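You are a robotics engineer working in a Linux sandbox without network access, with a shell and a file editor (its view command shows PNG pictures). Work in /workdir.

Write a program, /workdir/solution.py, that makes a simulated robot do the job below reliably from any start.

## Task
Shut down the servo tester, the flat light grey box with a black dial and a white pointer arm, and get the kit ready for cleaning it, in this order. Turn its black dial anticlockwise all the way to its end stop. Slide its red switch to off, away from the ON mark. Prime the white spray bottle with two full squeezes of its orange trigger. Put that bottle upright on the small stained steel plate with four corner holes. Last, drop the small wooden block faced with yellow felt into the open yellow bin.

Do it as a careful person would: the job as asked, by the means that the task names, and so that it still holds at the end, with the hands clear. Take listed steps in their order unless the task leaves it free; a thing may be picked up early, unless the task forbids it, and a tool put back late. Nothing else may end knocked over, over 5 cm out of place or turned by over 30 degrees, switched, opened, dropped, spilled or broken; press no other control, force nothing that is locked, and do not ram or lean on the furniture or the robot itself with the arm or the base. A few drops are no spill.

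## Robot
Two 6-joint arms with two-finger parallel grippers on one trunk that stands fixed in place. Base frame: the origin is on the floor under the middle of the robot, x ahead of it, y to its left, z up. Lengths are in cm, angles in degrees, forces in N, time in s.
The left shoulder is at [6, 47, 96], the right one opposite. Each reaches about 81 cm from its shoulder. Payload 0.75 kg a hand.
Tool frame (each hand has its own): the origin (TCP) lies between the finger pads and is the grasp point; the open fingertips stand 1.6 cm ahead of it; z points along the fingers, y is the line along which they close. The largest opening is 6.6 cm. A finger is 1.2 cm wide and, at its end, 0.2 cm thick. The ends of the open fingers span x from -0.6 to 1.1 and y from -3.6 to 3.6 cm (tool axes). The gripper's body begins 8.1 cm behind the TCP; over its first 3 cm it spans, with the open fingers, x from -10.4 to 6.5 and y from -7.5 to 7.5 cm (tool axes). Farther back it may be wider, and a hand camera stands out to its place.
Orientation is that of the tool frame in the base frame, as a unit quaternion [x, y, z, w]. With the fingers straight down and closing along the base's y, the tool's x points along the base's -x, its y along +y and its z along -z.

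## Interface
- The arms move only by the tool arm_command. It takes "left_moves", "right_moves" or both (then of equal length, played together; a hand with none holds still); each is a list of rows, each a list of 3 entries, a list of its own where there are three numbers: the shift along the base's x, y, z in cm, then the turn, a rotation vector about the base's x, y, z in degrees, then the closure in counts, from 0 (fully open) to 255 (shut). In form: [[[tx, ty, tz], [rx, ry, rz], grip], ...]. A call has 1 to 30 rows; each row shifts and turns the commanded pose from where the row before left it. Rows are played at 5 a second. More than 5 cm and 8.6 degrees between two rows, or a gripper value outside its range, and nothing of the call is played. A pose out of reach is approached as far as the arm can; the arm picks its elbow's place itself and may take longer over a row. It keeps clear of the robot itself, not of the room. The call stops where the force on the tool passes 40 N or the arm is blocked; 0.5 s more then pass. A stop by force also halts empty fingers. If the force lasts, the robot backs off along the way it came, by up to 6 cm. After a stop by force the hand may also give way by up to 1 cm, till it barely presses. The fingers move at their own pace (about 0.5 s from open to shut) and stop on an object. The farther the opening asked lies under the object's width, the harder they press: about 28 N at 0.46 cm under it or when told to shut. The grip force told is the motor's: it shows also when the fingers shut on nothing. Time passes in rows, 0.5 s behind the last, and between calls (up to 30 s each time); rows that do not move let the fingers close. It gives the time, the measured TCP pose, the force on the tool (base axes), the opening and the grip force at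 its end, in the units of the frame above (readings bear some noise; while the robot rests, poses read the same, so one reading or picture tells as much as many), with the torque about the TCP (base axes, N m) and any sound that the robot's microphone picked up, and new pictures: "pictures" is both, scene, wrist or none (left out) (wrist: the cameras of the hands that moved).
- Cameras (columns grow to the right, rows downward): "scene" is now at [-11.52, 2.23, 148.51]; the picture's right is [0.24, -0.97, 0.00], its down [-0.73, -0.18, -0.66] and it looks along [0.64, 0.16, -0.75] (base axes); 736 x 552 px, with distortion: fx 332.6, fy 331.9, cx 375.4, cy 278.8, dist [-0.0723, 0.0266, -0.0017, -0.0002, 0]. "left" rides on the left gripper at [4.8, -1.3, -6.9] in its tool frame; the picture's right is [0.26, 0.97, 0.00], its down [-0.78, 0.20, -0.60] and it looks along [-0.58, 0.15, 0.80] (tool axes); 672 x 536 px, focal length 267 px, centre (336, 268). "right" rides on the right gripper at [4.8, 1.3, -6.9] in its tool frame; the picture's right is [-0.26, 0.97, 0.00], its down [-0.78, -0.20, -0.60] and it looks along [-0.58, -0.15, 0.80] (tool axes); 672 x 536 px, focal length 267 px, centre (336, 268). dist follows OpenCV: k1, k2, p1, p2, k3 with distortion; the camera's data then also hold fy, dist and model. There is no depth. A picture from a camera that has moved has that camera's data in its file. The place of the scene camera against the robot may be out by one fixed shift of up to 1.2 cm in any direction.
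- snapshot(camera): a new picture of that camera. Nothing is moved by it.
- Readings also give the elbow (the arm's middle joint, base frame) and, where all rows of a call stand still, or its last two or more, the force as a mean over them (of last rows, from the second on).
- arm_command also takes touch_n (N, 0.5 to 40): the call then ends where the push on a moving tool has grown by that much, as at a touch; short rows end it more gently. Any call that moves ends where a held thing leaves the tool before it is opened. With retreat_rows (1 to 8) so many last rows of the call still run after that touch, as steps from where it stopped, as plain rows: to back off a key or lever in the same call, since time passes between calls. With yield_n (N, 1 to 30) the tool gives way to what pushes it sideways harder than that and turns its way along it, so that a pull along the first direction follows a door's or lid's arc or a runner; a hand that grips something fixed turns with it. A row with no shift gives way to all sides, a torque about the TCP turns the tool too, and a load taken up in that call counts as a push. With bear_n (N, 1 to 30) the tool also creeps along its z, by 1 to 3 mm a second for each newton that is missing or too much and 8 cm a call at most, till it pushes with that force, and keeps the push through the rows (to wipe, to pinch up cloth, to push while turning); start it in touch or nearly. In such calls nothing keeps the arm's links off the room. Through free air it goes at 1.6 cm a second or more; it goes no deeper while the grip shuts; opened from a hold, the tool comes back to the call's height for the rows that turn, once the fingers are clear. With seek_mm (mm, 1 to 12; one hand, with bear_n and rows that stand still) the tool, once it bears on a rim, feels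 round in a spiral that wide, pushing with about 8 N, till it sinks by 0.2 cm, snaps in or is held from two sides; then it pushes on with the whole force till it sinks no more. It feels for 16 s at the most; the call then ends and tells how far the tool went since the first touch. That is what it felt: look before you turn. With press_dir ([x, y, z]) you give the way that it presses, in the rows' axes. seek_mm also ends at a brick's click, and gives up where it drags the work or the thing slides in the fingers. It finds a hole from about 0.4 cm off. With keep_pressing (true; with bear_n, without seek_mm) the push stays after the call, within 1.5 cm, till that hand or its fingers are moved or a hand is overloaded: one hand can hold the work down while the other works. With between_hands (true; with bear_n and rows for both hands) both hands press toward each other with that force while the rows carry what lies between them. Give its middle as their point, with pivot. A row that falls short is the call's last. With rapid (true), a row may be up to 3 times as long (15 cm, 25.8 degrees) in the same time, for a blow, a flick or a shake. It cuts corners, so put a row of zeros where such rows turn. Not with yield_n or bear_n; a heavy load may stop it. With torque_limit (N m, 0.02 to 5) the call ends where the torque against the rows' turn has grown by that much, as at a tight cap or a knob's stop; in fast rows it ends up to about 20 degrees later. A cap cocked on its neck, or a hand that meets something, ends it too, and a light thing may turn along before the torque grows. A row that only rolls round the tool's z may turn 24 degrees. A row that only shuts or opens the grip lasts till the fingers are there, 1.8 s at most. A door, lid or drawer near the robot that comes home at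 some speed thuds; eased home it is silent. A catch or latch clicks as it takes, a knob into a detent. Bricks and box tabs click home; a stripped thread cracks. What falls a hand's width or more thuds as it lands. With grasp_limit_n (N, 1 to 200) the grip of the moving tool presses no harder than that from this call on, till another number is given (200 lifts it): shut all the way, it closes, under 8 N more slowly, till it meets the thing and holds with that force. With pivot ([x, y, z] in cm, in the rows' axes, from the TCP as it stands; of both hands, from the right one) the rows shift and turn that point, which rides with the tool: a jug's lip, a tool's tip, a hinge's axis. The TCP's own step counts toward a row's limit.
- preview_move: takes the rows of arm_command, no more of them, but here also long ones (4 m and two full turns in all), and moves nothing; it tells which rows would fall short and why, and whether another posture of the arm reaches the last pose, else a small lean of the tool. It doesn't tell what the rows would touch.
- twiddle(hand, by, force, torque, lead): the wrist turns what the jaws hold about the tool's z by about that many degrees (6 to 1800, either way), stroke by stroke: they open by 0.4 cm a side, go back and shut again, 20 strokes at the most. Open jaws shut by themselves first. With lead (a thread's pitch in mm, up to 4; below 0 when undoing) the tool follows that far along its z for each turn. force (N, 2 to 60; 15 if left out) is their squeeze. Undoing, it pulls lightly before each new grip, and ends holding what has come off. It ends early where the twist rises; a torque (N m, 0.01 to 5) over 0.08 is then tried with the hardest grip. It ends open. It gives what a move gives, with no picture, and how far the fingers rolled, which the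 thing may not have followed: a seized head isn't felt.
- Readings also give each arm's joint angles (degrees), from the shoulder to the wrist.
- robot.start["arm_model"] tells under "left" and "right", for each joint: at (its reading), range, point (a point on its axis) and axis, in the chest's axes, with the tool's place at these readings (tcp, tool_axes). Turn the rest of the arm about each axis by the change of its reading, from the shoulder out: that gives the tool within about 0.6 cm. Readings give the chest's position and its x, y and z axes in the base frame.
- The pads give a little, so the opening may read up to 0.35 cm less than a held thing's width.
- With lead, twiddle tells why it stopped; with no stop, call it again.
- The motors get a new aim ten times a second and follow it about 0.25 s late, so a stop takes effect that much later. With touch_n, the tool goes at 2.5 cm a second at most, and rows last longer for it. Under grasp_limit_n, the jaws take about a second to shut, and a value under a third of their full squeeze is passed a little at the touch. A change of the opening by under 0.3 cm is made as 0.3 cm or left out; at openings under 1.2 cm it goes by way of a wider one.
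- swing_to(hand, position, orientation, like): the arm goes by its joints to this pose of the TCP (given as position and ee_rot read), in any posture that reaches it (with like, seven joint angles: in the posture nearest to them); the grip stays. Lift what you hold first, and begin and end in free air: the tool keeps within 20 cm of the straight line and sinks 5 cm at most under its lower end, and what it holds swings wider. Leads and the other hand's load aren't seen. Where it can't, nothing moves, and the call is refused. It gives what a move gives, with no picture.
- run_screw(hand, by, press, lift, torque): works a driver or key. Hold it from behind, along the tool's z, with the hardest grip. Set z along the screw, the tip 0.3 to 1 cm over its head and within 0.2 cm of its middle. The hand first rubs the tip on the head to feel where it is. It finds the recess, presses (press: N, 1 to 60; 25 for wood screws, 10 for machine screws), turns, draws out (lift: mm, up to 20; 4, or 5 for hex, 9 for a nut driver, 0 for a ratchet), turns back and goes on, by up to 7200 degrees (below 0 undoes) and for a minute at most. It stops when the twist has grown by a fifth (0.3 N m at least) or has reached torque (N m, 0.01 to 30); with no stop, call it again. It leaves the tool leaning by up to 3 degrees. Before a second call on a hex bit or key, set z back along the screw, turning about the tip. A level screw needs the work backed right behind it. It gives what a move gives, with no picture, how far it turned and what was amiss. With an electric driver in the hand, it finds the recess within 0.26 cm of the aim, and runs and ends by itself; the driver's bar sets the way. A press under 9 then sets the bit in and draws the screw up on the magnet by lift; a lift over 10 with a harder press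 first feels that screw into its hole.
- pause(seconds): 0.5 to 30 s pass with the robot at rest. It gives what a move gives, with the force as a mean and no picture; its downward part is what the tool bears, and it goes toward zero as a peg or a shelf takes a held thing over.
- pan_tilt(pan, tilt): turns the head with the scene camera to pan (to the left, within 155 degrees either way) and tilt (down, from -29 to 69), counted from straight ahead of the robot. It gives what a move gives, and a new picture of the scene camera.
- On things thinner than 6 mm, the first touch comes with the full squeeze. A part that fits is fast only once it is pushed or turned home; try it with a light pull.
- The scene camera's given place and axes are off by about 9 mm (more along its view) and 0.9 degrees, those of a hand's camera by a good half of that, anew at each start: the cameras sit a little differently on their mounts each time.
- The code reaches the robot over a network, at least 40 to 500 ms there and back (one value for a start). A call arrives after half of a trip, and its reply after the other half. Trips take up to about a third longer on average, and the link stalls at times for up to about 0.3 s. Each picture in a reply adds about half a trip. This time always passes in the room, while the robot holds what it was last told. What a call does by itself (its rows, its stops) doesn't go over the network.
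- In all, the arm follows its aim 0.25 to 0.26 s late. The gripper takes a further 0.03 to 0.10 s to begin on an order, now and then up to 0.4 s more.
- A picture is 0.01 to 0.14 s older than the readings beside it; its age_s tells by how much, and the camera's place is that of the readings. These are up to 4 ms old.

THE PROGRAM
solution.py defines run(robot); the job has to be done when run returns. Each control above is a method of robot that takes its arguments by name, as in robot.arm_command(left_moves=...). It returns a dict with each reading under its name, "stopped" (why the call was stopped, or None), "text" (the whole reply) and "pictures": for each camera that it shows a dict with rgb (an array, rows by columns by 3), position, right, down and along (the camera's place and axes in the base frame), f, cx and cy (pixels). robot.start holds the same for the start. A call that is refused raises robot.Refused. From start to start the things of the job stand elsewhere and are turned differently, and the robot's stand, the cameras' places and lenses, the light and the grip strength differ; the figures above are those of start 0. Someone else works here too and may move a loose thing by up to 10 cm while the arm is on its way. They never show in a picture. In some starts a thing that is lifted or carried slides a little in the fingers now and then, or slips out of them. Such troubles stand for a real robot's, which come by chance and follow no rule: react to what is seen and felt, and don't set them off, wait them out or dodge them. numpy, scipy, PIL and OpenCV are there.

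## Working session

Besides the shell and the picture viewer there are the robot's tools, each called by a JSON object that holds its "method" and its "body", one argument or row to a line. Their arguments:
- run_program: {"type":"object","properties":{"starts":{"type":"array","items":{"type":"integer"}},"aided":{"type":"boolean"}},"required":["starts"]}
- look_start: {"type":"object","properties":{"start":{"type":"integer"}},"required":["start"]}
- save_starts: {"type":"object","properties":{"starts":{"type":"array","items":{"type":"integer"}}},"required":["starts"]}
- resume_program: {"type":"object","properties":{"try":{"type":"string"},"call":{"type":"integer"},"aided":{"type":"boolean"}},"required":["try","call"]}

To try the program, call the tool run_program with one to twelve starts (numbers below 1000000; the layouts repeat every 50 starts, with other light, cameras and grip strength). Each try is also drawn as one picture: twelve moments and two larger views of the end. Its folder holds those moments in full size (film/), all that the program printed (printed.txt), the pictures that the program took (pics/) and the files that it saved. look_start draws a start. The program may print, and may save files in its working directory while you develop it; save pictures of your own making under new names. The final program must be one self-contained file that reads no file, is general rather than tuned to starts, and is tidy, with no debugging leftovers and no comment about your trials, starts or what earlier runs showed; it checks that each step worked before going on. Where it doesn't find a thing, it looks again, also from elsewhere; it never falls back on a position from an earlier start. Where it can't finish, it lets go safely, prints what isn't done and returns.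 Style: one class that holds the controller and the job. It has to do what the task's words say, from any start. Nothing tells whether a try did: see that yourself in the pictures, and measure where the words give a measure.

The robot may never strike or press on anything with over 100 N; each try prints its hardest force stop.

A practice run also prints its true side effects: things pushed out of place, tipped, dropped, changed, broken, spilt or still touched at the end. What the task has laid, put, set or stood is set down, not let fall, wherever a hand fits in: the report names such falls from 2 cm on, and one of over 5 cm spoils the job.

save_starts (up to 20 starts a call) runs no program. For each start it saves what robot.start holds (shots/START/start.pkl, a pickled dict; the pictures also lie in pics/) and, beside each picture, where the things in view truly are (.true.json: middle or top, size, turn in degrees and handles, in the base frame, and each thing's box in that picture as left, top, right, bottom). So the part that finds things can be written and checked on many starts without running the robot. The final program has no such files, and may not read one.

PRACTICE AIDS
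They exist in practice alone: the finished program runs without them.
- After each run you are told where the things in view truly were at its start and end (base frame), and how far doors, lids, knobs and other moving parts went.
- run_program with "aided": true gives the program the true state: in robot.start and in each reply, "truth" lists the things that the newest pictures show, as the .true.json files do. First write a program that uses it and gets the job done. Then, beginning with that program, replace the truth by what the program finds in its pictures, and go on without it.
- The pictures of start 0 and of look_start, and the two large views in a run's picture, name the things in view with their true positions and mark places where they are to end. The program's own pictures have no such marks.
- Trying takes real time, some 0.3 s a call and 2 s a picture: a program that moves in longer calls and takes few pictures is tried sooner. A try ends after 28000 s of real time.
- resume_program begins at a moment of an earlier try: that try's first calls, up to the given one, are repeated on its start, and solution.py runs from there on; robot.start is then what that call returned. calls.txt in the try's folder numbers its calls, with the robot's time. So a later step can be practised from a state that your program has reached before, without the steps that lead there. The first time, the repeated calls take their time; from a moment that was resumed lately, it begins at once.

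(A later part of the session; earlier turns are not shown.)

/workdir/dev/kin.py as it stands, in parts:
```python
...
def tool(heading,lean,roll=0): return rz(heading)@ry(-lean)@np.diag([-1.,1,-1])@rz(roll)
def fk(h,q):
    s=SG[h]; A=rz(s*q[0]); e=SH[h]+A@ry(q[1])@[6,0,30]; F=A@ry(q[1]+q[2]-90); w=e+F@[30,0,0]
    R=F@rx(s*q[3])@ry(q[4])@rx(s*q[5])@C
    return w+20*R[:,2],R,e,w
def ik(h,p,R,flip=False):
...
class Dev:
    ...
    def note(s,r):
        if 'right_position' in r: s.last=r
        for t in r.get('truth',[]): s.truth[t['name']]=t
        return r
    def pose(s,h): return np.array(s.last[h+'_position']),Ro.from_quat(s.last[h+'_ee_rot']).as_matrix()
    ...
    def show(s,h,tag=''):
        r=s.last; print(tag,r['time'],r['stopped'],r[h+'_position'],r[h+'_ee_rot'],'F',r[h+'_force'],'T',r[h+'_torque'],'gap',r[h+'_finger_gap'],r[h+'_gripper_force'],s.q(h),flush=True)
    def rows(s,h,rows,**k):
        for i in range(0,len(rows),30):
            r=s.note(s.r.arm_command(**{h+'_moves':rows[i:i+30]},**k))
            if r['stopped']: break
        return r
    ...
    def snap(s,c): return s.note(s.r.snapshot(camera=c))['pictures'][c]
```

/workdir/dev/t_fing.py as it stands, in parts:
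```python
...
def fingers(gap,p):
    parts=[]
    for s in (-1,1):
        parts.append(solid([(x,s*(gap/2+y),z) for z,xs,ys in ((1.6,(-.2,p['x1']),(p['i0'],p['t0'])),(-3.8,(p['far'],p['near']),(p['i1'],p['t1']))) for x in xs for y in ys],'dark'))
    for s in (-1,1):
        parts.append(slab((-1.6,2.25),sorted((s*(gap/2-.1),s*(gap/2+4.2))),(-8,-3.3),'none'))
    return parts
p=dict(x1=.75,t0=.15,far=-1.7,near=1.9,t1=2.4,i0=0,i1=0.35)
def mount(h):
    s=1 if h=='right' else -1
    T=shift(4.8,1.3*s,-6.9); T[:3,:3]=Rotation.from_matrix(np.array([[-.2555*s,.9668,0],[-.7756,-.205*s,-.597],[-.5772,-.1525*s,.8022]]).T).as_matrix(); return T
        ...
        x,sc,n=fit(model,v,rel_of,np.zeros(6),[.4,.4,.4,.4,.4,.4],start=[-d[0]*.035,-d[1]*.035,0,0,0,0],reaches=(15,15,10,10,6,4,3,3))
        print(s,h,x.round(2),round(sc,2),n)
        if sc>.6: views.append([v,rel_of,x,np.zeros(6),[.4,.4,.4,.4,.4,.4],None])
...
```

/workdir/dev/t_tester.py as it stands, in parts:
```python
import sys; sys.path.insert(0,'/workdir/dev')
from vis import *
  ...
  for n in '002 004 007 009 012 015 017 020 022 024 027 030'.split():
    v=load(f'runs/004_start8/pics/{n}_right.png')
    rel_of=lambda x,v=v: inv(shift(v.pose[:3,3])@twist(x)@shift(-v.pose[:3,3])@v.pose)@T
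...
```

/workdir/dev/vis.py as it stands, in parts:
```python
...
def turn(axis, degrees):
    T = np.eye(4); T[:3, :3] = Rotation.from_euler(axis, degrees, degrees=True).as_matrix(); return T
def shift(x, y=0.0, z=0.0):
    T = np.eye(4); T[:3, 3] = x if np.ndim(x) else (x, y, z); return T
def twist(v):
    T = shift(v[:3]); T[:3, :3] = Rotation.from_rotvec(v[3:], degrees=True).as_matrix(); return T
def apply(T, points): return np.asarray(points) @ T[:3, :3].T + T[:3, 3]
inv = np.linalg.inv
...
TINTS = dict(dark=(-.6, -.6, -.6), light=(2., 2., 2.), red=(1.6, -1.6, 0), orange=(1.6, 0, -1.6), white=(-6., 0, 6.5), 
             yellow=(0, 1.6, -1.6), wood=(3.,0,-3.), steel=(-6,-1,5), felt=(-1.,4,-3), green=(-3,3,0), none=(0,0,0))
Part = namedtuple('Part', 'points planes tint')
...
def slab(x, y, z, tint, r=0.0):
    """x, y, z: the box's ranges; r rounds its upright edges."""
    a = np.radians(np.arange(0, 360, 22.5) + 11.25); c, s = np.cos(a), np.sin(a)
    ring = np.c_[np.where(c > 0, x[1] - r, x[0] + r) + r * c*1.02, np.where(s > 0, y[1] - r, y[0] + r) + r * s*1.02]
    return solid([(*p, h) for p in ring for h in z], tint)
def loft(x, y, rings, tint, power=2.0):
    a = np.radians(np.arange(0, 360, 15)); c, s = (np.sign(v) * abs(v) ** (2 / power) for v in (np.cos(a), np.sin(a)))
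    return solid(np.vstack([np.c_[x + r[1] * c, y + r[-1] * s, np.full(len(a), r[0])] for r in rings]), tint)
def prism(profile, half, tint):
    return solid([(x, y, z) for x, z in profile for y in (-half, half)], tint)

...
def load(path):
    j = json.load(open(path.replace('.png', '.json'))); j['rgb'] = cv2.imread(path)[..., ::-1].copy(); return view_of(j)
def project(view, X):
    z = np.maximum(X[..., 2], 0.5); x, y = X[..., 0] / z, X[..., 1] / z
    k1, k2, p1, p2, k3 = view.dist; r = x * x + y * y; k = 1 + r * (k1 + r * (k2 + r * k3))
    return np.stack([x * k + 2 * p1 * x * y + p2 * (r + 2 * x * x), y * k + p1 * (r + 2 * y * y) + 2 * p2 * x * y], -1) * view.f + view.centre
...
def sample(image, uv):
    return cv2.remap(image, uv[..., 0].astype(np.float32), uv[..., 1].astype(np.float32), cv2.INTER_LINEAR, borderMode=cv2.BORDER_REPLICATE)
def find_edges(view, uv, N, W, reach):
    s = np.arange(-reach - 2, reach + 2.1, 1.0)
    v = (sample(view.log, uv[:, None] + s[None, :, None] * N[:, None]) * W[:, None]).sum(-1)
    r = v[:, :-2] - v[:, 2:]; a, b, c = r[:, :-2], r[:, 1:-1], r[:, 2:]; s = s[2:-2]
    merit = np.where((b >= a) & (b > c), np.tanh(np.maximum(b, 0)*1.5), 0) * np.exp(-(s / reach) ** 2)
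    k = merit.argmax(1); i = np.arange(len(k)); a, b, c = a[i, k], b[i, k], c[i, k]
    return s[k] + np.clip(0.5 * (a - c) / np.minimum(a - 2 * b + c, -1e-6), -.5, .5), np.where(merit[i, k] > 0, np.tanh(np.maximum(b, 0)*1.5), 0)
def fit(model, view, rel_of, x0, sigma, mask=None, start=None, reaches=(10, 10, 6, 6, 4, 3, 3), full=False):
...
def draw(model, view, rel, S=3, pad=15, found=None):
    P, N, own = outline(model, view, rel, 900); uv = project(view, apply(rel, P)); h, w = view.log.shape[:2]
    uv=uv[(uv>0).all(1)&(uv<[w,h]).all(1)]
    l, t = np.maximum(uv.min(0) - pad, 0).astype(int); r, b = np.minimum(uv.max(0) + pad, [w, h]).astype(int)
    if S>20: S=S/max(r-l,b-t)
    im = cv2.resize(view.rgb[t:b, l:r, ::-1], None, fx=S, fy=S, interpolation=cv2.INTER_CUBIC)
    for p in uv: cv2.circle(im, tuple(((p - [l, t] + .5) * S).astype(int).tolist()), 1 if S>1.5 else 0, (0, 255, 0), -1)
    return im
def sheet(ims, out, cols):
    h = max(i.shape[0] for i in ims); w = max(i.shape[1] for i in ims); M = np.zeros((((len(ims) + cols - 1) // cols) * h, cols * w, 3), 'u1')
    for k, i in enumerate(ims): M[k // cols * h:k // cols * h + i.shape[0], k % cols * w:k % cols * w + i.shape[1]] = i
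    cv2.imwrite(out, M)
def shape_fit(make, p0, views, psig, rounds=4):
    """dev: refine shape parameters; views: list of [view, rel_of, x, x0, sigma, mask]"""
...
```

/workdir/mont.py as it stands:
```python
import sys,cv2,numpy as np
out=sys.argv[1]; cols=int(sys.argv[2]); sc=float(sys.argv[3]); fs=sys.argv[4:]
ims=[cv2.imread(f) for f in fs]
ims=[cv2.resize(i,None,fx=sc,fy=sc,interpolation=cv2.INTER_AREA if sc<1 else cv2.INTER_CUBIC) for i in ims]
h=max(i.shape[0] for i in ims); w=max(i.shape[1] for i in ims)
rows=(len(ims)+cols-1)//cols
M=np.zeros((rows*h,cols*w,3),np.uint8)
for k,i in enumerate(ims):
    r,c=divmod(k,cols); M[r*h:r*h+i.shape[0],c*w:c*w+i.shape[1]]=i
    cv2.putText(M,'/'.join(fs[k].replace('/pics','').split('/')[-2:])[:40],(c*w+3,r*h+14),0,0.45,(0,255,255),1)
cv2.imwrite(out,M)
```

View /workdir/m.png

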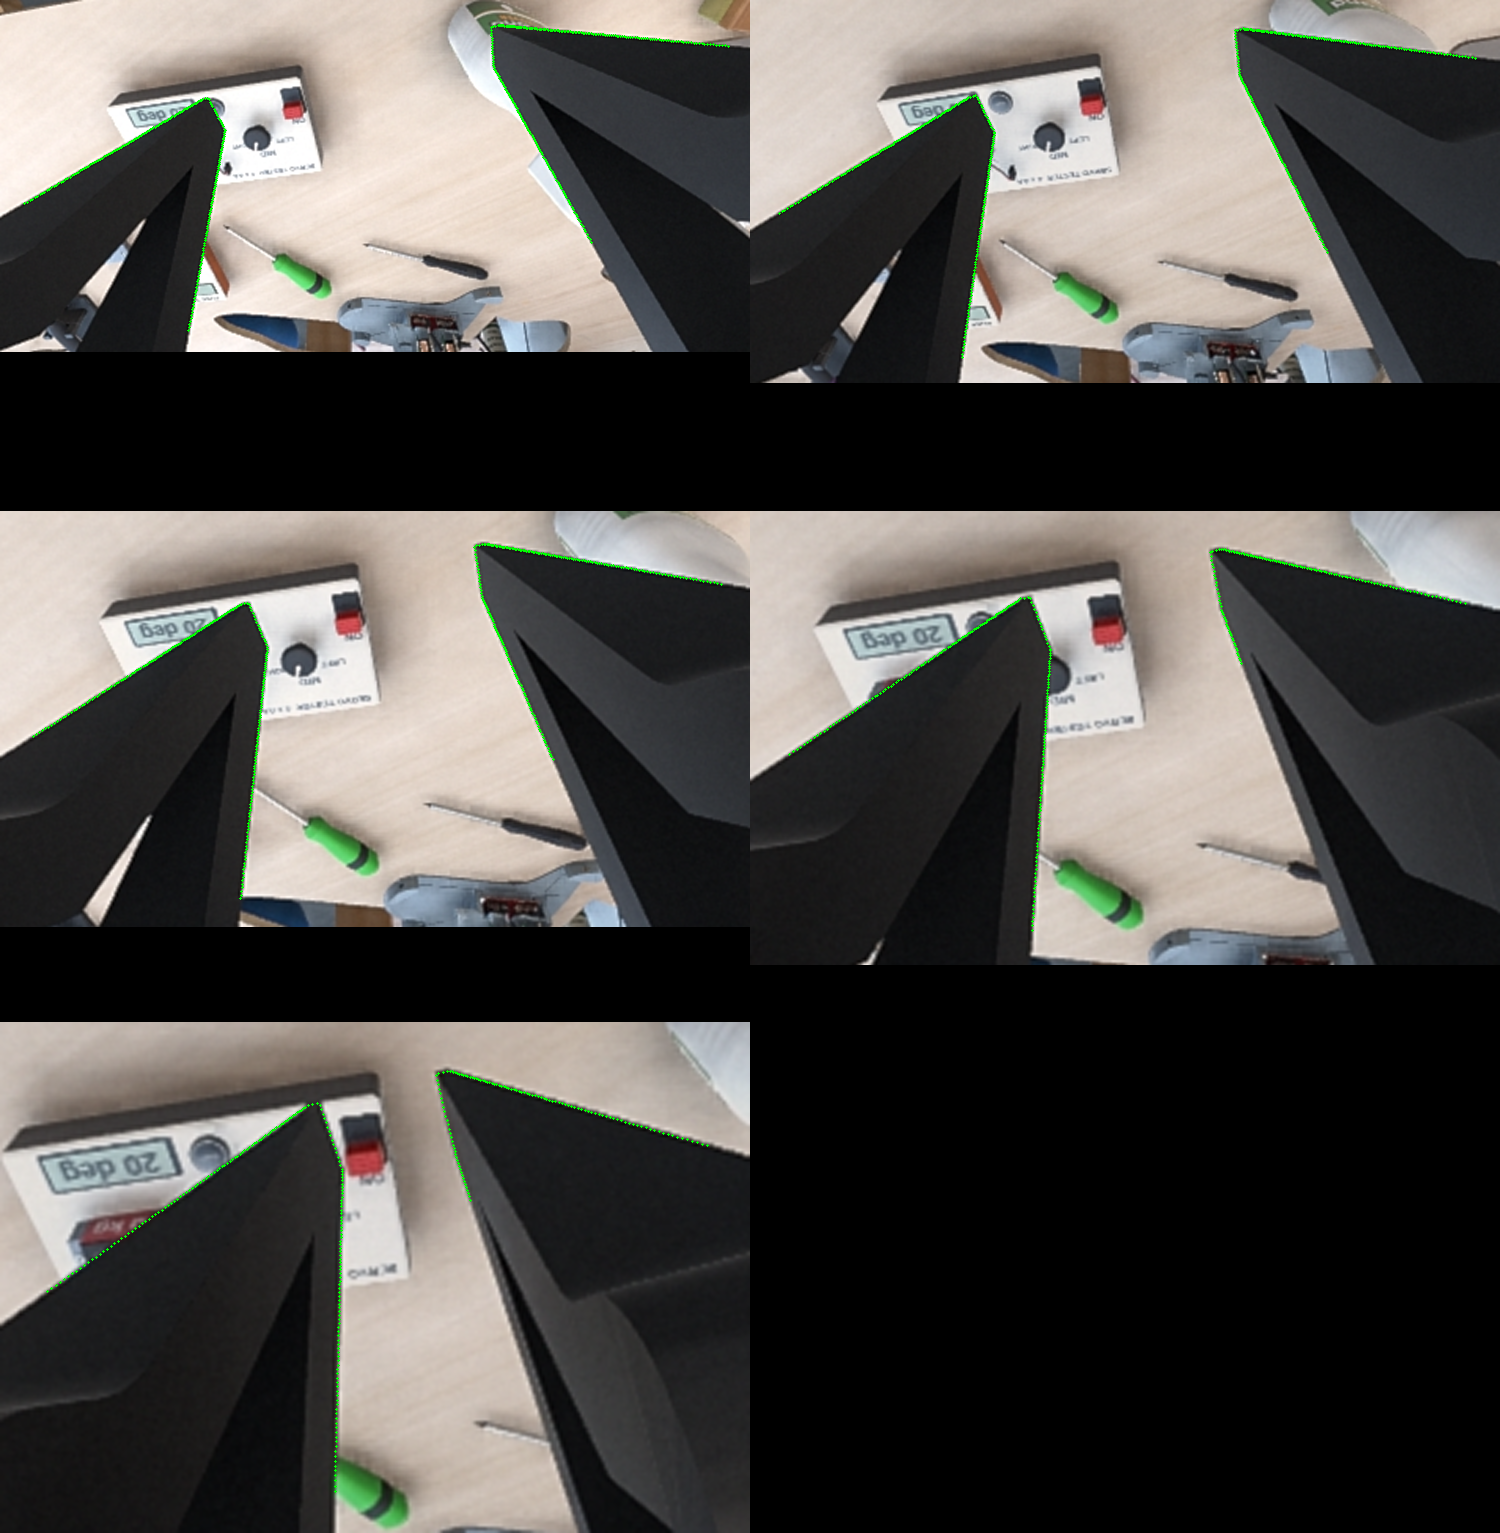

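```bash
cd /workdir; python3 - <<'E'
s=open('dev/t_fing.py').read()
s=s.replace("p=dict(x1=.75,t0=.15,far=-1.7,near=1.9,t1=2.4,i0=0,i1=0.35)","p=dict(x1=.77,t0=.16,far=-2.1,near=1.83,t1=2.58,i0=0.01,i1=0.52)")
s=s.replace("sorted((s*(gap/2-.1),s*(gap/2+4.2)))","sorted((s*(gap/2+.4),s*(gap/2+4.2)))").replace("slab((-1.6,2.25)","slab((-2.2,2.0)")
s=s.replace("print(s,h,x.round(2),round(sc,2),n)","print(s,h,x.round(2),round(sc,2),n) if sc<.8 else 0")
open('dev/t_fing.py','w').write(s)
E
python3 dev/t_fing.py
```

```text
2 left [-0.49 -0.36  0.27  0.39 -0.18 -0.15] 0.62 288
4 right [-0.1  -0.41 -0.04 -0.04  0.14 -0.81] 0.73 291
5 left [ 0.22  0.11 -0.49  0.07  0.04 -0.1 ] 0.67 282
5 right [ 0.46  0.09 -0.39  0.05  0.13 -0.07] 0.76 280
7 left [ 0.43 -0.58 -0.01 -0.02  0.03  0.99] 0.62 295
7 right [ 0.92  0.07  0.14 -0.02 -0.09  0.83] 0.75 277
9 right [ 0.71 -0.2   0.1   0.09 -0.05  0.85] 0.62 284
10 left [-0.41  0.33 -0.06  0.12 -0.09  0.2 ] 0.71 273
13 left [-0.56  0.77  0.29 -0.18 -0.16 -0.12] 0.61 258
15 left [ 0.1  -0.05 -0.59  0.11 -0.02  0.47] 0.8 285
16 left [-0.08  0.32 -0.3  -0.2  -0.01  0.07] 0.74 277
16 right [ 0.11  0.57  0.5   0.01 -0.01  0.18] 0.64 266
22 right [-0.38  0.15 -0.39 -0.17  0.15 -0.86] 0.72 281
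23 left [-0.08 -0.1   0.56  0.13 -0.15  0.34] 0.62 284
23 right [-0.34 -0.24  0.85 -0.09 -0.05  0.02] 0.76 276
24 right [-0.6   0.17 -0.23 -0.07  0.08 -0.58] 0.6 282
25 left [-0.71 -0.31  0.5   0.11  0.02 -0.59] 0.53 286
25 right [-0.78  0.47 -0.4  -0.03 -0.3   0.47] 0.76 277
29 left [ 0.45 -0.22 -0.54 -0.06 -0.01  0.43] 0.79 289
[0.95 0.95 0.91 0.88 0.63 0.87 0.93 0.96 0.94 0.75 0.67 0.76 0.83 0.82
 0.66 0.76 0.91 0.91 0.81 0.65 0.71 0.91 0.86 0.87 0.88 0.95 0.61 0.89
 0.87 0.91 0.8  0.92 0.74 0.64 0.86 0.82 0.93 0.86 0.86 0.83 0.91 0.92
 0.92 0.96 0.86 0.74 0.63 0.76 0.8  0.77 0.93 0.89 0.94 0.92 0.95 0.84
 0.79 0.87]
[0.94 0.95 0.92 0.88 0.63 0.88 0.93 0.96 0.94 0.76 0.67 0.77 0.83 0.83
 0.67 0.75 0.91 0.91 0.82 0.63 0.71 0.91 0.86 0.87 0.88 0.95 0.61 0.89
 0.88 0.91 0.81 0.92 0.74 0.65 0.86 0.83 0.93 0.86 0.86 0.83 0.91 0.92
 0.92 0.96 0.85 0.74 0.63 0.76 0.8  0.77 0.93 0.88 0.94 0.92 0.96 0.84
 0.8  0.87]
[0.95 0.95 0.92 0.88 0.63 0.88 0.93 0.96 0.94 0.76 0.67 0.77 0.83 0.83
 0.67 0.75 0.91 0.91 0.82 0.63 0.71 0.92 0.86 0.87 0.88 0.95 0.61 0.89
 0.88 0.91 0.81 0.92 0.74 0.65 0.86 0.83 0.93 0.86 0.86 0.83 0.91 0.92
 0.92 0.96 0.86 0.74 0.63 0.76 0.8  0.77 0.93 0.88 0.94 0.92 0.96 0.84
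 0.8  0.87]
[0.95 0.95 0.92 0.88 0.63 0.88 0.93 0.96 0.94 0.76 0.67 0.77 0.83 0.83
 0.67 0.75 0.91 0.91 0.82 0.63 0.71 0.92 0.86 0.87 0.88 0.95 0.61 0.89
 0.88 0.91 0.81 0.92 0.74 0.65 0.86 0.83 0.93 0.86 0.86 0.83 0.91 0.92
 0.92 0.96 0.85 0.74 0.63 0.76 0.8  0.77 0.93 0.88 0.94 0.92 0.96 0.84
 0.8  0.87]
{'x1': 0.78, 't0': 0.18, 'far': -2.14, 'near': 1.86, 't1': 2.56, 'i0': 0.03, 'i1': 0.56}
[-0.05  0.04  0.03  0.01 -0.    0.05] [0.34 0.29 0.43 0.17 0.12 0.37]
[-0.0575458  -0.05709494 -0.00270049]
```

```bash
cd /workdir; cat > dev/t_bot0.py <<'E'
import sys; sys.path.insert(0,'/workdir/dev')
from vis import *
from t_tester import tester,p as tp
v=load('runs/004_start8/pics/027_right.png'); x=np.array([-0.48,0.33,-0.03,2.39,1.39,-2.15])
E=inv(v.pose)@shift(v.pose[:3,3])@twist(x)@shift(-v.pose[:3,3])@v.pose
ims=[]
for n in ('043','038','034'):
    v=load(f'runs/004_start8/pics/{n}_right.png'); T=v.pose@E; S=40
    ys=np.arange(-7,7,1/S); zs=np.arange(24,-1,-1/S); Y,Z=np.meshgrid(ys,zs)
    X=np.stack([np.full_like(Y,47.3),Y-9.1,Z+90],-1); o=sample(v.rgb,project(v,apply(inv(T),X)))[...,::-1].copy()
    for y in range(-7,7):
        cv2.putText(o,str(y),(int((y+7)*S),12),0,.4,(0,255,255))
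        for z in range(0,24): cv2.circle(o,(int((y+7)*S),int((24-z)*S)),1,(255,255,0),-1); cv2.putText(o,str(z),(0,int((24-z)*S)),0,.4,(0,255,255))
    ims.append(o)
sheet(ims,'m.png',3)
E
python3 dev/t_bot0.py
```

```text
(no output)
```

View /workdir/m.png

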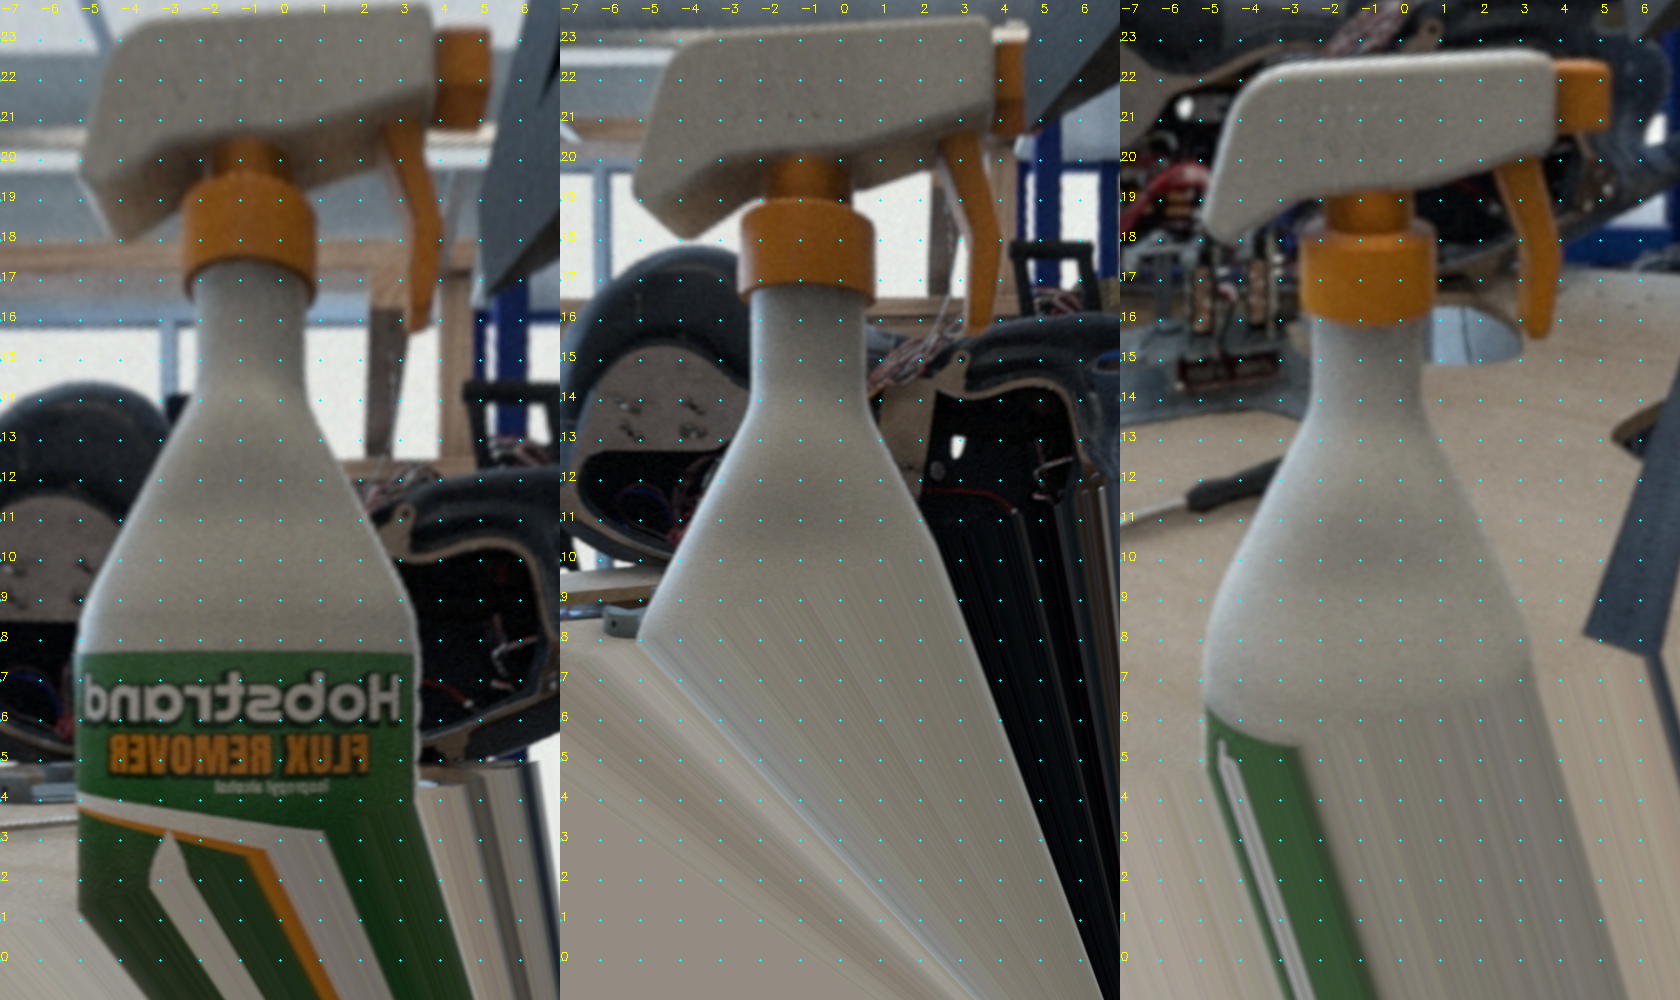

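```bash
cd /workdir; python3 - <<'E'
s=open('dev/vis.py').read()
s=s.replace("""    v = (sample(view.log, uv[:, None] + s[None, :, None] * N[:, None]) * W[:, None]).sum(-1)
    r = v[:, :-2] - v[:, 2:]; a,""","""    v = sample(view.log, uv[:, None] + s[None, :, None] * N[:, None])
    r = contrast(v[:, :-2] - v[:, 2:], W[:, None]); a,""")
s=s.replace("def find_edges","""def contrast(step, W):
    return np.where(W.any(-1), (step * W).sum(-1), 1.0 * np.linalg.norm(step, axis=-1)+3*abs(step[...,0]-step[...,2]))
def find_edges""").replace("none=(0,0,0)","none=(0,0,0),plain=(0,0,0)")
open('dev/vis.py','w').write(s)
E
cat > dev/t_bot.py <<'E'
import sys; sys.path.insert(0,'/workdir/dev')
from vis import *
from t_fing import mount,fingers,p as fp
def bottle(p):
    globals().update(p)
    return [loft(0,0,[(0,ba-.4,bb-.35),(.5,ba,bb),(bz,ba,bb),(bz+1.2,ba-bs,bb-.15),(nz,nr+.1,nr+.05)],'plain',2.3), loft(0,0,[(12,nr),(cz0,nr)],'plain'),
      prism([(hb,htz),(hb+.4,htz-.1),(-1.9,hz0),(-2.5,hz1),(hb+.9,hz1-1)],hw,'plain'),
      prism([(-1.9,hz0),(1,hz0+.1),(hf,hfz),(hf,hz1-.3),(hf-.3,hz1),(-2.4,hz1)],hw,'plain'),
      loft(0,0,[(cz1-.1,sr),(hz0+.3,sr)],'orange'), loft(0,0,[(cz0,cr),(cz1,cr)],'orange'),
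      slab((hf-.1,zx),(-zw,zw),(zz0,zz1),'orange'),
      prism([(t0b,20.3),(t0f,20.3),(t1f,t1z),(t1b,t1z)],tw,'orange'),prism([(t2b,t2z),(t2f,t2z),(t1f,t1z),(t1b,t1z)],tw,'orange')]
p=dict(ba=4.15,bb=2.6,bz=7.8,bs=.3,nz=13.4,nr=1.35,cz0=16.2,cz1=18.3,cr=1.6,sr=1.0,hb=-4.1,htz=18.4,hz0=19.4,hz1=22.5,hw=1.3,hf=4.4,hfz=20.2,zx=5.8,zw=.75,zz0=20.7,zz1=22.3,t0b=3.1,t0f=3.9,t1f=4.6,t1b=3.9,t1z=18.1,t2b=3.85,t2f=4.3,t2z=15.6,tw=.6)
if __name__=='__main__':
  views=[]
  m=np.zeros((536,672),'u1'); cv2.fillPoly(m,[np.array([(238,243),(256,270),(205,536),(0,536),(0,355)]),np.array([(410,203),(672,235),(672,536),(580,536),(410,240)])],1)
  T=shift(47.3,-9.9,90)@turn('z',90)
  M=mount('right'); v=load('runs/004_start8/pics/002_right.png'); xm,sc,n=fit(fingers(6.6,fp),v,lambda x:inv(M@twist(x)),np.zeros(6),[.4]*6,start=[.3,-.4,-.2,0,0,0],reaches=(25,15,15,10,10,6,4,3,3)); print(xm,sc)
  for n in '034 036 038 041 043 046 048 051 053'.split():
    v=load(f'runs/004_start8/pics/{n}_right.png')
    rel_of=lambda x,v=v: inv(v.pose@inv(M)@twist(x)@M@twist(xm))@T
    best=None; sg=[.3,.3,.3,3,3,3]
    for k in range(25):
        st=np.random.randn(6)*[.3,.3,.3,1,1,1]+[0,0,0,-1,0,3]
        r=fit(bottle(p),v,rel_of,np.zeros(6),sg,m,start=st,reaches=(15,10,10,6,6,4,3,3))
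        if best is None or r[1]>best[1]: best=r
    print(n,best[0].round(2),best[1:])
    views.append([v,rel_of,best[0],np.zeros(6),sg,m])
  p=shape_fit(bottle,p,views,{k:(.03 if k in('hz1','bb') else .3) for k in p},6)
  for v in views: print(v[2].round(2))
  sheet([draw(bottle(p),v[0],v[1](v[2]),520) for v in views],'m.png',3)
E
time python3 dev/t_bot.py
```

```text
[ 0.2824405  -0.40105585 -0.03679154  0.2852569   0.04706891  0.30554875] 0.898303216322723
034 [ 0.01 -0.02 -0.03 -0.78  0.49  2.78] (np.float64(0.4337912707573138), 252)
036 [ 0.13 -0.04 -0.25 -1.35  0.51  2.61] (np.float64(0.40529308736131453), 223)
038 [ 0.1  -0.01  0.08  0.42  0.64  3.4 ] (np.float64(0.40491692411344116), 118)
041 [-0.06  0.12  0.12  1.37 -3.07  2.32] (np.float64(0.4042672316342936), 211)
043 [ 0.07 -0.    0.15 -0.22  0.52  2.53] (np.float64(0.5041390737621146), 254)
046 [ 0.09 -0.04 -0.13 -1.04  0.09  2.76] (np.float64(0.4912571027230997), 234)
048 [-0.03  0.04 -0.02 -1.08 -0.11  2.7 ] (np.float64(0.3907800885823783), 180)
051 [ 0.04 -0.12 -0.12 -2.19  0.29  2.24] (np.float64(0.4499072673793306), 159)
053 [ 0.15 -0.13 -0.18 -1.7   0.69  2.66] (np.float64(0.38593116491792334), 181)
[0.43 0.39 0.4  0.41 0.5  0.49 0.38 0.45 0.42]
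[0.49 0.47 0.46 0.47 0.51 0.55 0.48 0.5  0.49]
[0.53 0.51 0.48 0.5  0.5  0.55 0.51 0.51 0.52]
[0.53 0.52 0.54 0.52 0.54 0.53 0.53 0.5  0.53]
[0.52 0.52 0.59 0.54 0.58 0.53 0.54 0.5  0.55]
[0.53 0.53 0.59 0.55 0.59 0.52 0.54 0.48 0.55]
{'ba': 4.19, 'bb': 2.6, 'bz': 7.71, 'bs': 0.23, 'nz': 13.67, 'nr': 1.39, 'cz0': 16.44, 'cz1': 18.25, 'cr': 1.55, 'sr': 1.01, 'hb': -4.06, 'htz': 18.46, 'hz0': 19.19, 'hz1': 22.5, 'hw': 1.05, 'hf': 4.49, 'hfz': 20.3, 'zx': 5.94, 'zw': 0.63, 'zz0': 20.69, 'zz1': 22.27, 't0b': 3.39, 't0f': 3.92, 't1f': 4.64, 't1b': 4.09, 't1z': 17.83, 't2b': 3.91, 't2f': 4.32, 't2z': 15.72, 'tw': 0.59}
[-0.07 -0.   -0.   -0.83  0.26  2.05]
[-0.02  0.   -0.1  -1.03 -0.12  2.16]
[ 0.02  0.05  0.06  0.27 -0.58  2.7 ]
[ 0.02  0.1   0.06  1.1  -1.73  2.22]
[ 0.11  0.   -0.01 -0.17 -0.37  2.83]
[-0.01 -0.04 -0.06 -1.16 -0.27  2.08]
[-0.11  0.01 -0.08 -1.14  0.01  2.72]
[-0.03  0.16  0.1  -0.8  -0.86  2.42]
[ 0.   -0.02 -0.04 -1.33  0.4   2.46]
real	0m12.350s
user	0m12.380s
sys	0m0.127s
```

View /workdir/m.png

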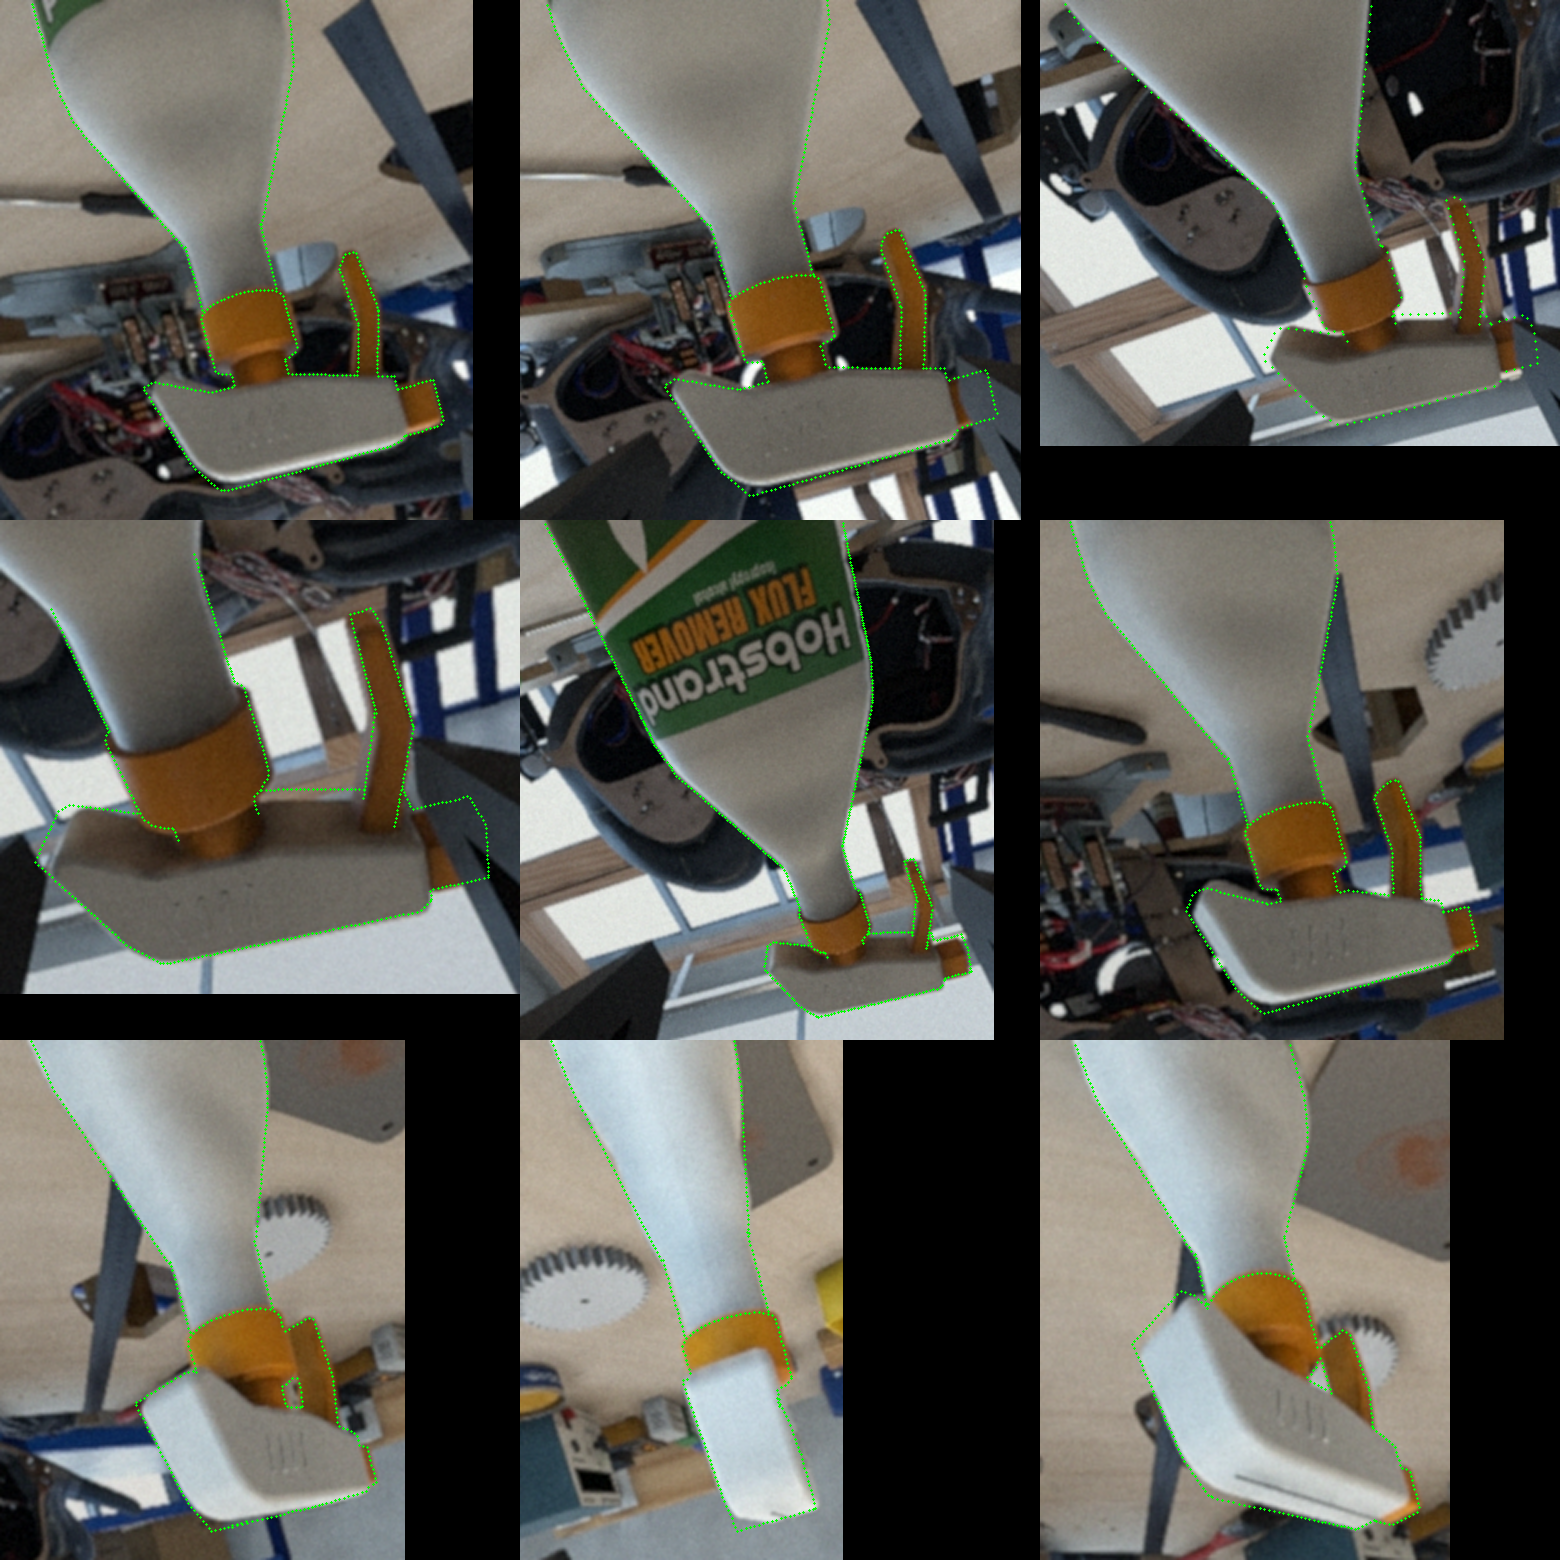

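```bash
cd /workdir; cat > solution.py <<'E'
import sys; sys.path.insert(0,'/workdir/dev')
from kin import *
def run(robot):
    D=Dev(robot); h='right'
    def swing(h,p,R):
        q=ik(h,p,R); D.note(robot.swing_to(hand=h,position=list(p),orientation=Ro.from_matrix(R).as_quat().tolist(),like=np.insert(q,2,0).tolist())); D.show(h,'swing'); print(' want',p,q.round(1))
    swing('left',[22,25,112],tool(-90,55))
    swing('right',[22,-14,112],tool(0,0)); D.snap('left'); D.snap('scene')
    swing('right',[22,-14,112],tool(90,0)); D.snap('left'); D.snap('scene')
    swing('right',[22,-14,112],tool(-90,0)); D.snap('left'); D.snap('scene')
    swing('right',[22,-14,112],tool(45,70)); D.snap('left'); D.snap('scene')
    p=np.array([50,-40,108.]); R=tool(10,70); swing(h,p,R); q=ik(h,p,R)
    for j in range(6):
        for st in (1,1,1,-1,-1,-1,-1,1):
            q1=q.copy(); q1[j]+=st*(0.7 if j<3 else 1.5); a=fk(h,q); b=fk(h,q1); q=q1
            D.rows(h,[[(b[0]-a[0]).tolist(),Ro.from_matrix(b[1]@a[1].T).as_rotvec(degrees=True).tolist(),0]])
            print(j,st,(ik(h,*D.pose(h))-q).round(2),D.last[h+'_force'])
E
```

```text
(no output)
```

{"method": "run_program", "body": {
  "starts": [25],
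  "aided": true
}}

```text
start 25: the program ran to its end; ended at 60 s after 62 calls; force stops 0; side effects: none; picture: runs/005_start25/film.png
truly, at the start (base frame, cm): servo dial middle [57.4, -26.1, 94.3], turned to 80.0 degrees (shut 0.0, open 120.0); servo tester switch middle [55.6, -22.6, 93.8], slid to 1.0 (shut 0.0, open 1.0); flux remover bottle trigger middle [54.8, -1.3, 108.0], turned to -0.0 degrees (shut 0.0, open 20.0); flux remover bottle middle [51.9, -2.4, 101.2], turned -159.0 degrees; steel plate middle [62.0, 12.0, 90.2], turned -90.0 degrees; felt block middle [52.0, 17.1, 91.8], turned 128.0 degrees; parts bin middle [61.1, 32.9, 92.6], turned 11.0 degrees; sweep key middle [54.5, -29.2, 93.4], slid to -0.0 (shut 0.0, open 0.2); sanding block middle [54.0, 56.0, 91.5], turned -85.0 degrees; vice screw bar middle [38.6, 77.0, 94.6], turned to 0.0 degrees (shut 0.0, open 200.0); servo horn middle [58.6, -34.8, 95.8], turned to 20.1 degrees (shut -70.0, open 70.0); servo tester middle [58.0, -30.0, 92.7], turned -90.0 degrees; vice jaw middle [46.1, 77.0, 97.0], slid to 0.0 (shut 0.0, open 8.0)
truly, at the end (base frame, cm): servo dial middle [57.4, -26.1, 94.3], turned to 80.0 degrees (shut 0.0, open 120.0); servo tester switch middle [55.6, -22.6, 93.8], slid to 1.0 (shut 0.0, open 1.0); flux remover bottle trigger middle [54.8, -1.3, 108.0], turned to -0.0 degrees (shut 0.0, open 20.0); flux remover bottle middle [51.9, -2.4, 101.2], turned -159.0 degrees; steel plate middle [62.0, 12.0, 90.2], turned -90.0 degrees; felt block middle [52.0, 17.1, 91.8], turned 128.0 degrees; parts bin middle [61.1, 32.9, 92.6], turned 11.0 degrees; servo horn middle [58.6, -34.8, 95.8], turned to 20.0 degrees (shut -70.0, open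 70.0); sweep key middle [54.5, -29.2, 93.4], slid to -0.0 (shut 0.0, open 0.2); servo tester middle [58.0, -30.0, 92.7], turned -90.0 degrees; test key middle [72.9, -41.0, 93.0], slid to -0.0 (shut 0.0, open 0.2); spare fuse middle [73.0, -50.5, 91.8], turned -90.0 degrees; fuse tester middle [76.0, -41.0, 91.6], turned -90.0 degrees; spare fuse middle [73.0, -55.0, 91.8], turned -90.0 degrees; spare fuse middle [73.0, -59.5, 91.8], turned -90.0 degrees; screwdriver middle [77.3, -29.8, 91.0], turned -145.0 degrees
truly, parts that move: servo dial turns from 0 (shut) to 120 (open) degrees: 80 at the start, 80 to 80 on the way, 80 at the end; servo tester switch slides from 0 (shut) to 10 (open) mm: 10 at the start, 10 to 10 on the way, 10 at the end; flux remover bottle trigger turns from 0 (shut) to 20 (open) degrees: -0 at the start, -0 to -0 on the way, -0 at the end; sweep key slides from 0 (shut) to 2 (open) mm: -0 at the start, -0 to -0 on the way, -0 at the end; vice screw bar turns from 0 (shut) to 200 (open) degrees: 0 at the start, 0 to 0 on the way, 0 at the end; servo horn turns from -70 (shut) to 70 (open) degrees: 20.1 at the start, 20 to 20.1 on the way, 20 at the end; vice jaw slides from 0 (shut) to 80 (open) mm: 0 at the start, 0 to 0 on the way, 0 at the end; test key slides from 0 (shut) to 2 (open) mm: -0 at the start, -0 to -0 on the way, -0 at the end
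 [ 0.08  0.17  0.44 -6.73 -0.14  6.65] [-9.0, -1.4, -1.4]
0 1 [-0.24  0.15  0.52  0.49 -0.16 -0.84] [-6.2, -0.7, -0.1]
1 1 [-0.17  0.11  0.5  -0.83 -0.02  0.66] [-7.3, -1.6, 0.4]
1 1 [-0.14  0.02  0.45 -5.42 -0.09  5.42] [-6.9, 0.6, 1.7]
1 1 [-0.08  0.04  0.36 -2.71 -0.31  2.66] [-7.0, -2.4, 0.7]
1 -1 [-0.18  0.75  0.34 -6.01 -0.18  6.13] [0.7, -0.7, -1.8]
1 -1 [-0.2   1.44  0.42 -4.13  0.02  4.23] [6.6, -1.2, -3.4]
1 -1 [-0.2   1.67  0.28 -4.74 -0.4   4.71] [5.1, -2.6, -6.6]
1 -1 [-0.09  1.58  0.29 -5.48 -0.6   5.63] [7.4, -1.1, -4.3]
1 1 [-0.13  0.73  0.31 -4.08 -0.32  4.09] [-0.6, -1.5, -2.8]
2 1 [ 0.15  0.71 -0.25  4.51 -0.6  -4.41] [5.3, 0.0, 1.7]
2 1 [ 0.08  0.72  0.07  0.82 -0.02 -1.05] [6.0, 1.9, 4.0]
2 1 [ 0.    0.76 -0.02 -4.57  0.06  4.63] [5.4, 3.2, 3.0]
2 -1 [-0.01  0.75  0.73 -3.09  0.04  3.09] [-4.9, -0.5, -2.3]
2 -1 [-0.06  0.69  0.77 -4.04  0.02  3.98] [-5.5, -3.0, -4.8]
2 -1 [-0.15  0.72  0.63 -8.39 -0.11  8.18] [-6.9, -2.3, -3.1]
2 -1 [-0.08  0.77  0.5  -2.96 -0.27  2.7 ] [-6.5, -2.8, -4.9]
2 1 [-0.08  0.77 -0.1  -2.76 -0.03  2.72] [6.1, 3.3, 4.8]
3 1 [-0.17  0.77 -0.09 -4.71 -0.07  4.48] [5.3, 2.6, 3.3]
3 1 [-0.1   0.74 -0.11 -4.46 -0.36  4.04] [5.1, 1.9, 2.6]
3 1 [-0.07  0.73 -0.07 -3.78 -0.32  3.37] [7.6, 2.2, 3.9]
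3 -1 [-0.1   0.72 -0.08 -3.77 -0.38  4.02] [3.3, 0.8, 0.3]
3 -1 [-0.09  0.73 -0.01 -1.48 -0.28  1.57] [4.2, 1.4, 2.1]
3 -1 [-0.12  0.65  0.07 -1.85 -0.28  1.93] [3.0, 1.4, 2.9]
3 -1 [-0.21  0.64  0.04 -3.48 -0.29  3.53] [3.0, -0.1, 1.1]
3 1 [-0.08  0.64  0.14 -2.44 -0.22  2.19] [4.5, 2.2, 3.1]
4 1 [-0.08  0.7   0.09 -3.36 -0.79  3.28] [2.3, 1.0, 2.3]
4 1 [-0.04  0.72  0.12 -4.07 -0.67  3.71] [4.3, 2.2, 1.7]
4 1 [ 0.03  0.74  0.18 -0.06 -0.39  0.14] [3.9, 1.4, 2.6]
4 -1 [-0.12  0.7   0.25 -1.06 -0.03  1.04] [6.4, 0.5, -0.2]
4 -1 [-0.19  0.7   0.23 -1.75  0.17  1.76] [2.9, -0.1, -0.6]
4 -1 [-0.27  0.69  0.13 -4.74  0.06  4.89] [2.8, -0.2, -0.7]
4 -1 [-0.16  0.64  0.05 -6.34  0.11  6.16] [2.0, 0.1, 0.9]
4 1 [-0.    0.66  0.17 -3.59 -0.47  3.8 ] [7.2, 3.1, 3.6]
5 1 [-0.    0.64  0.28  1.98 -0.11 -1.95] [7.0, 2.5, 3.6]
5 1 [-0.01  0.64  0.27  2.63 -0.21 -2.76] [3.3, 0.2, -0.8]
5 1 [-0.02  0.63  0.34  1.98 -0.12 -2.47] [4.8, 1.3, 1.4]
5 -1 [ 0.12  0.65  0.32  3.25 -0.13 -3.11] [5.0, 1.9, 3.2]
5 -1 [ 0.08  0.64  0.27  0.44 -0.15 -0.15] [0.8, -0.5, 1.1]
5 -1 [ 0.06  0.64  0.24 -2.29 -0.23  2.74] [1.2, 0.4, 0.1]
5 -1 [-0.06  0.63  0.27 -3.31 -0.18  3.23] [0.4, -1.3, -2.7]
5 1 [ 0.06  0.65  0.33  4.72 -0.26 -4.78] [-0.7, -2.3, -1.6]
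```

```bash
cd /workdir; head -20 runs/005_start25/printed.txt; python3 mont.py m.png 2 1 $(ls runs/005_start25/pics/*left.png | sed -n 2,5p); python3 mont.py m2.png 2 1 $(ls runs/005_start25/pics/*scene.png | sed -n 2,5p)
```

```text
swing 1.9 None [22.32, 25.14, 111.43] [0.626, 0.634, -0.327, 0.314] F [9.9, -1.5, 4.6] T [0.2, 0.17, -0.15] gap 6.6 0.0 [ 19.1 -35.3 126.7  52.7  74.4 -78.6]
 want [22, 25, 112] [ 19.3 -36.5 126.9  53.5  74.  -78.9]
swing 3.1 None [22.35, -13.63, 110.84] [-0.002, 1.0, -0.015, -0.008] F [8.0, 15.4, 7.7] T [-0.32, 0.14, 0.03] gap 6.6 0.1 [6.390e+01 4.500e+00 7.520e+01 1.000e-01 1.022e+02 6.360e+01]
 want [22, -14, 112] [ 64.1   2.6  75.3   0.  102.1  64.1]
swing 5.5 None [22.24, -13.64, 110.82] [-0.702, 0.712, -0.004, -0.016] F [6.0, 10.1, 5.2] T [-0.28, 0.15, -0.04] gap 6.6 0.0 [ 6.400e+01  4.400e+00  7.540e+01  1.000e-01  1.021e+02 -2.530e+01]
 want [22, -14, 112] [ 64.1   2.6  75.3   0.  102.1 -25.9]
swing 9.0 None [22.16, -13.63, 110.82] [0.705, 0.709, -0.015, 0.005] F [4.9, 10.4, 4.3] T [-0.36, 0.07, 0.03] gap 6.6 0.1 [ 64.1   4.3  75.4   0.  102.1 153.8]
 want [22, -14, 112] [ 64.1   2.6  75.3   0.  102.1 154.1]
swing 11.6 None [22.17, -13.82, 111.23] [-0.314, 0.763, 0.21, 0.524] F [1.5, 12.0, 4.0] T [-0.13, 0.09, -0.36] gap 6.6 0.1 [ 82.  -28.  131.1 -72.1  36.9  83.2]
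 want [22, -14, 112] [ 82.2 -29.3 131.3 -72.6  36.5  83.2]
swing 17.2 None [49.72, -39.87, 107.4] [-0.075, 0.82, 0.051, 0.566] F [-10.0, -1.5, -2.3] T [0.13, -0.13, 0.02] gap 6.6 0.0 [   8.4  -14.6  128.3  146.5    3.4 -147.3]
 want [ 50. -40. 108.] [   8.3  -14.8  127.7  152.     3.3 -152.6]
0 1 [-0.23  0.09  0.66 -0.99 -0.1   0.99] [-8.5, -2.6, -1.5]
0 1 [-0.41  0.06  0.69 -3.08  0.02  2.73] [-7.4, -1.7, 0.1]
0 1 [-0.13  0.1   0.57 -0.56 -0.23  0.61] [-7.7, -1.8, -1.5]
0 -1 [-0.14  0.13  0.67 -3.97  0.34  4.02] [-7.0, 0.2, 2.0]
0 -1 [ 0.11  0.11  0.6  -5.72 -0.09  5.66] [-5.9, 0.0, -1.0]
0 -1 [ 0.05  0.16  0.5  -6.33 -0.02  6.11] [-7.1, -2.6, -1.3]
0 -1 [ 0.08  0.17  0.44 -6.73 -0.14  6.65] [-9.0, -1.4, -1.4]
0 1 [-0.24  0.15  0.52  0.49 -0.16 -0.84] [-6.2, -0.7, -0.1]
```

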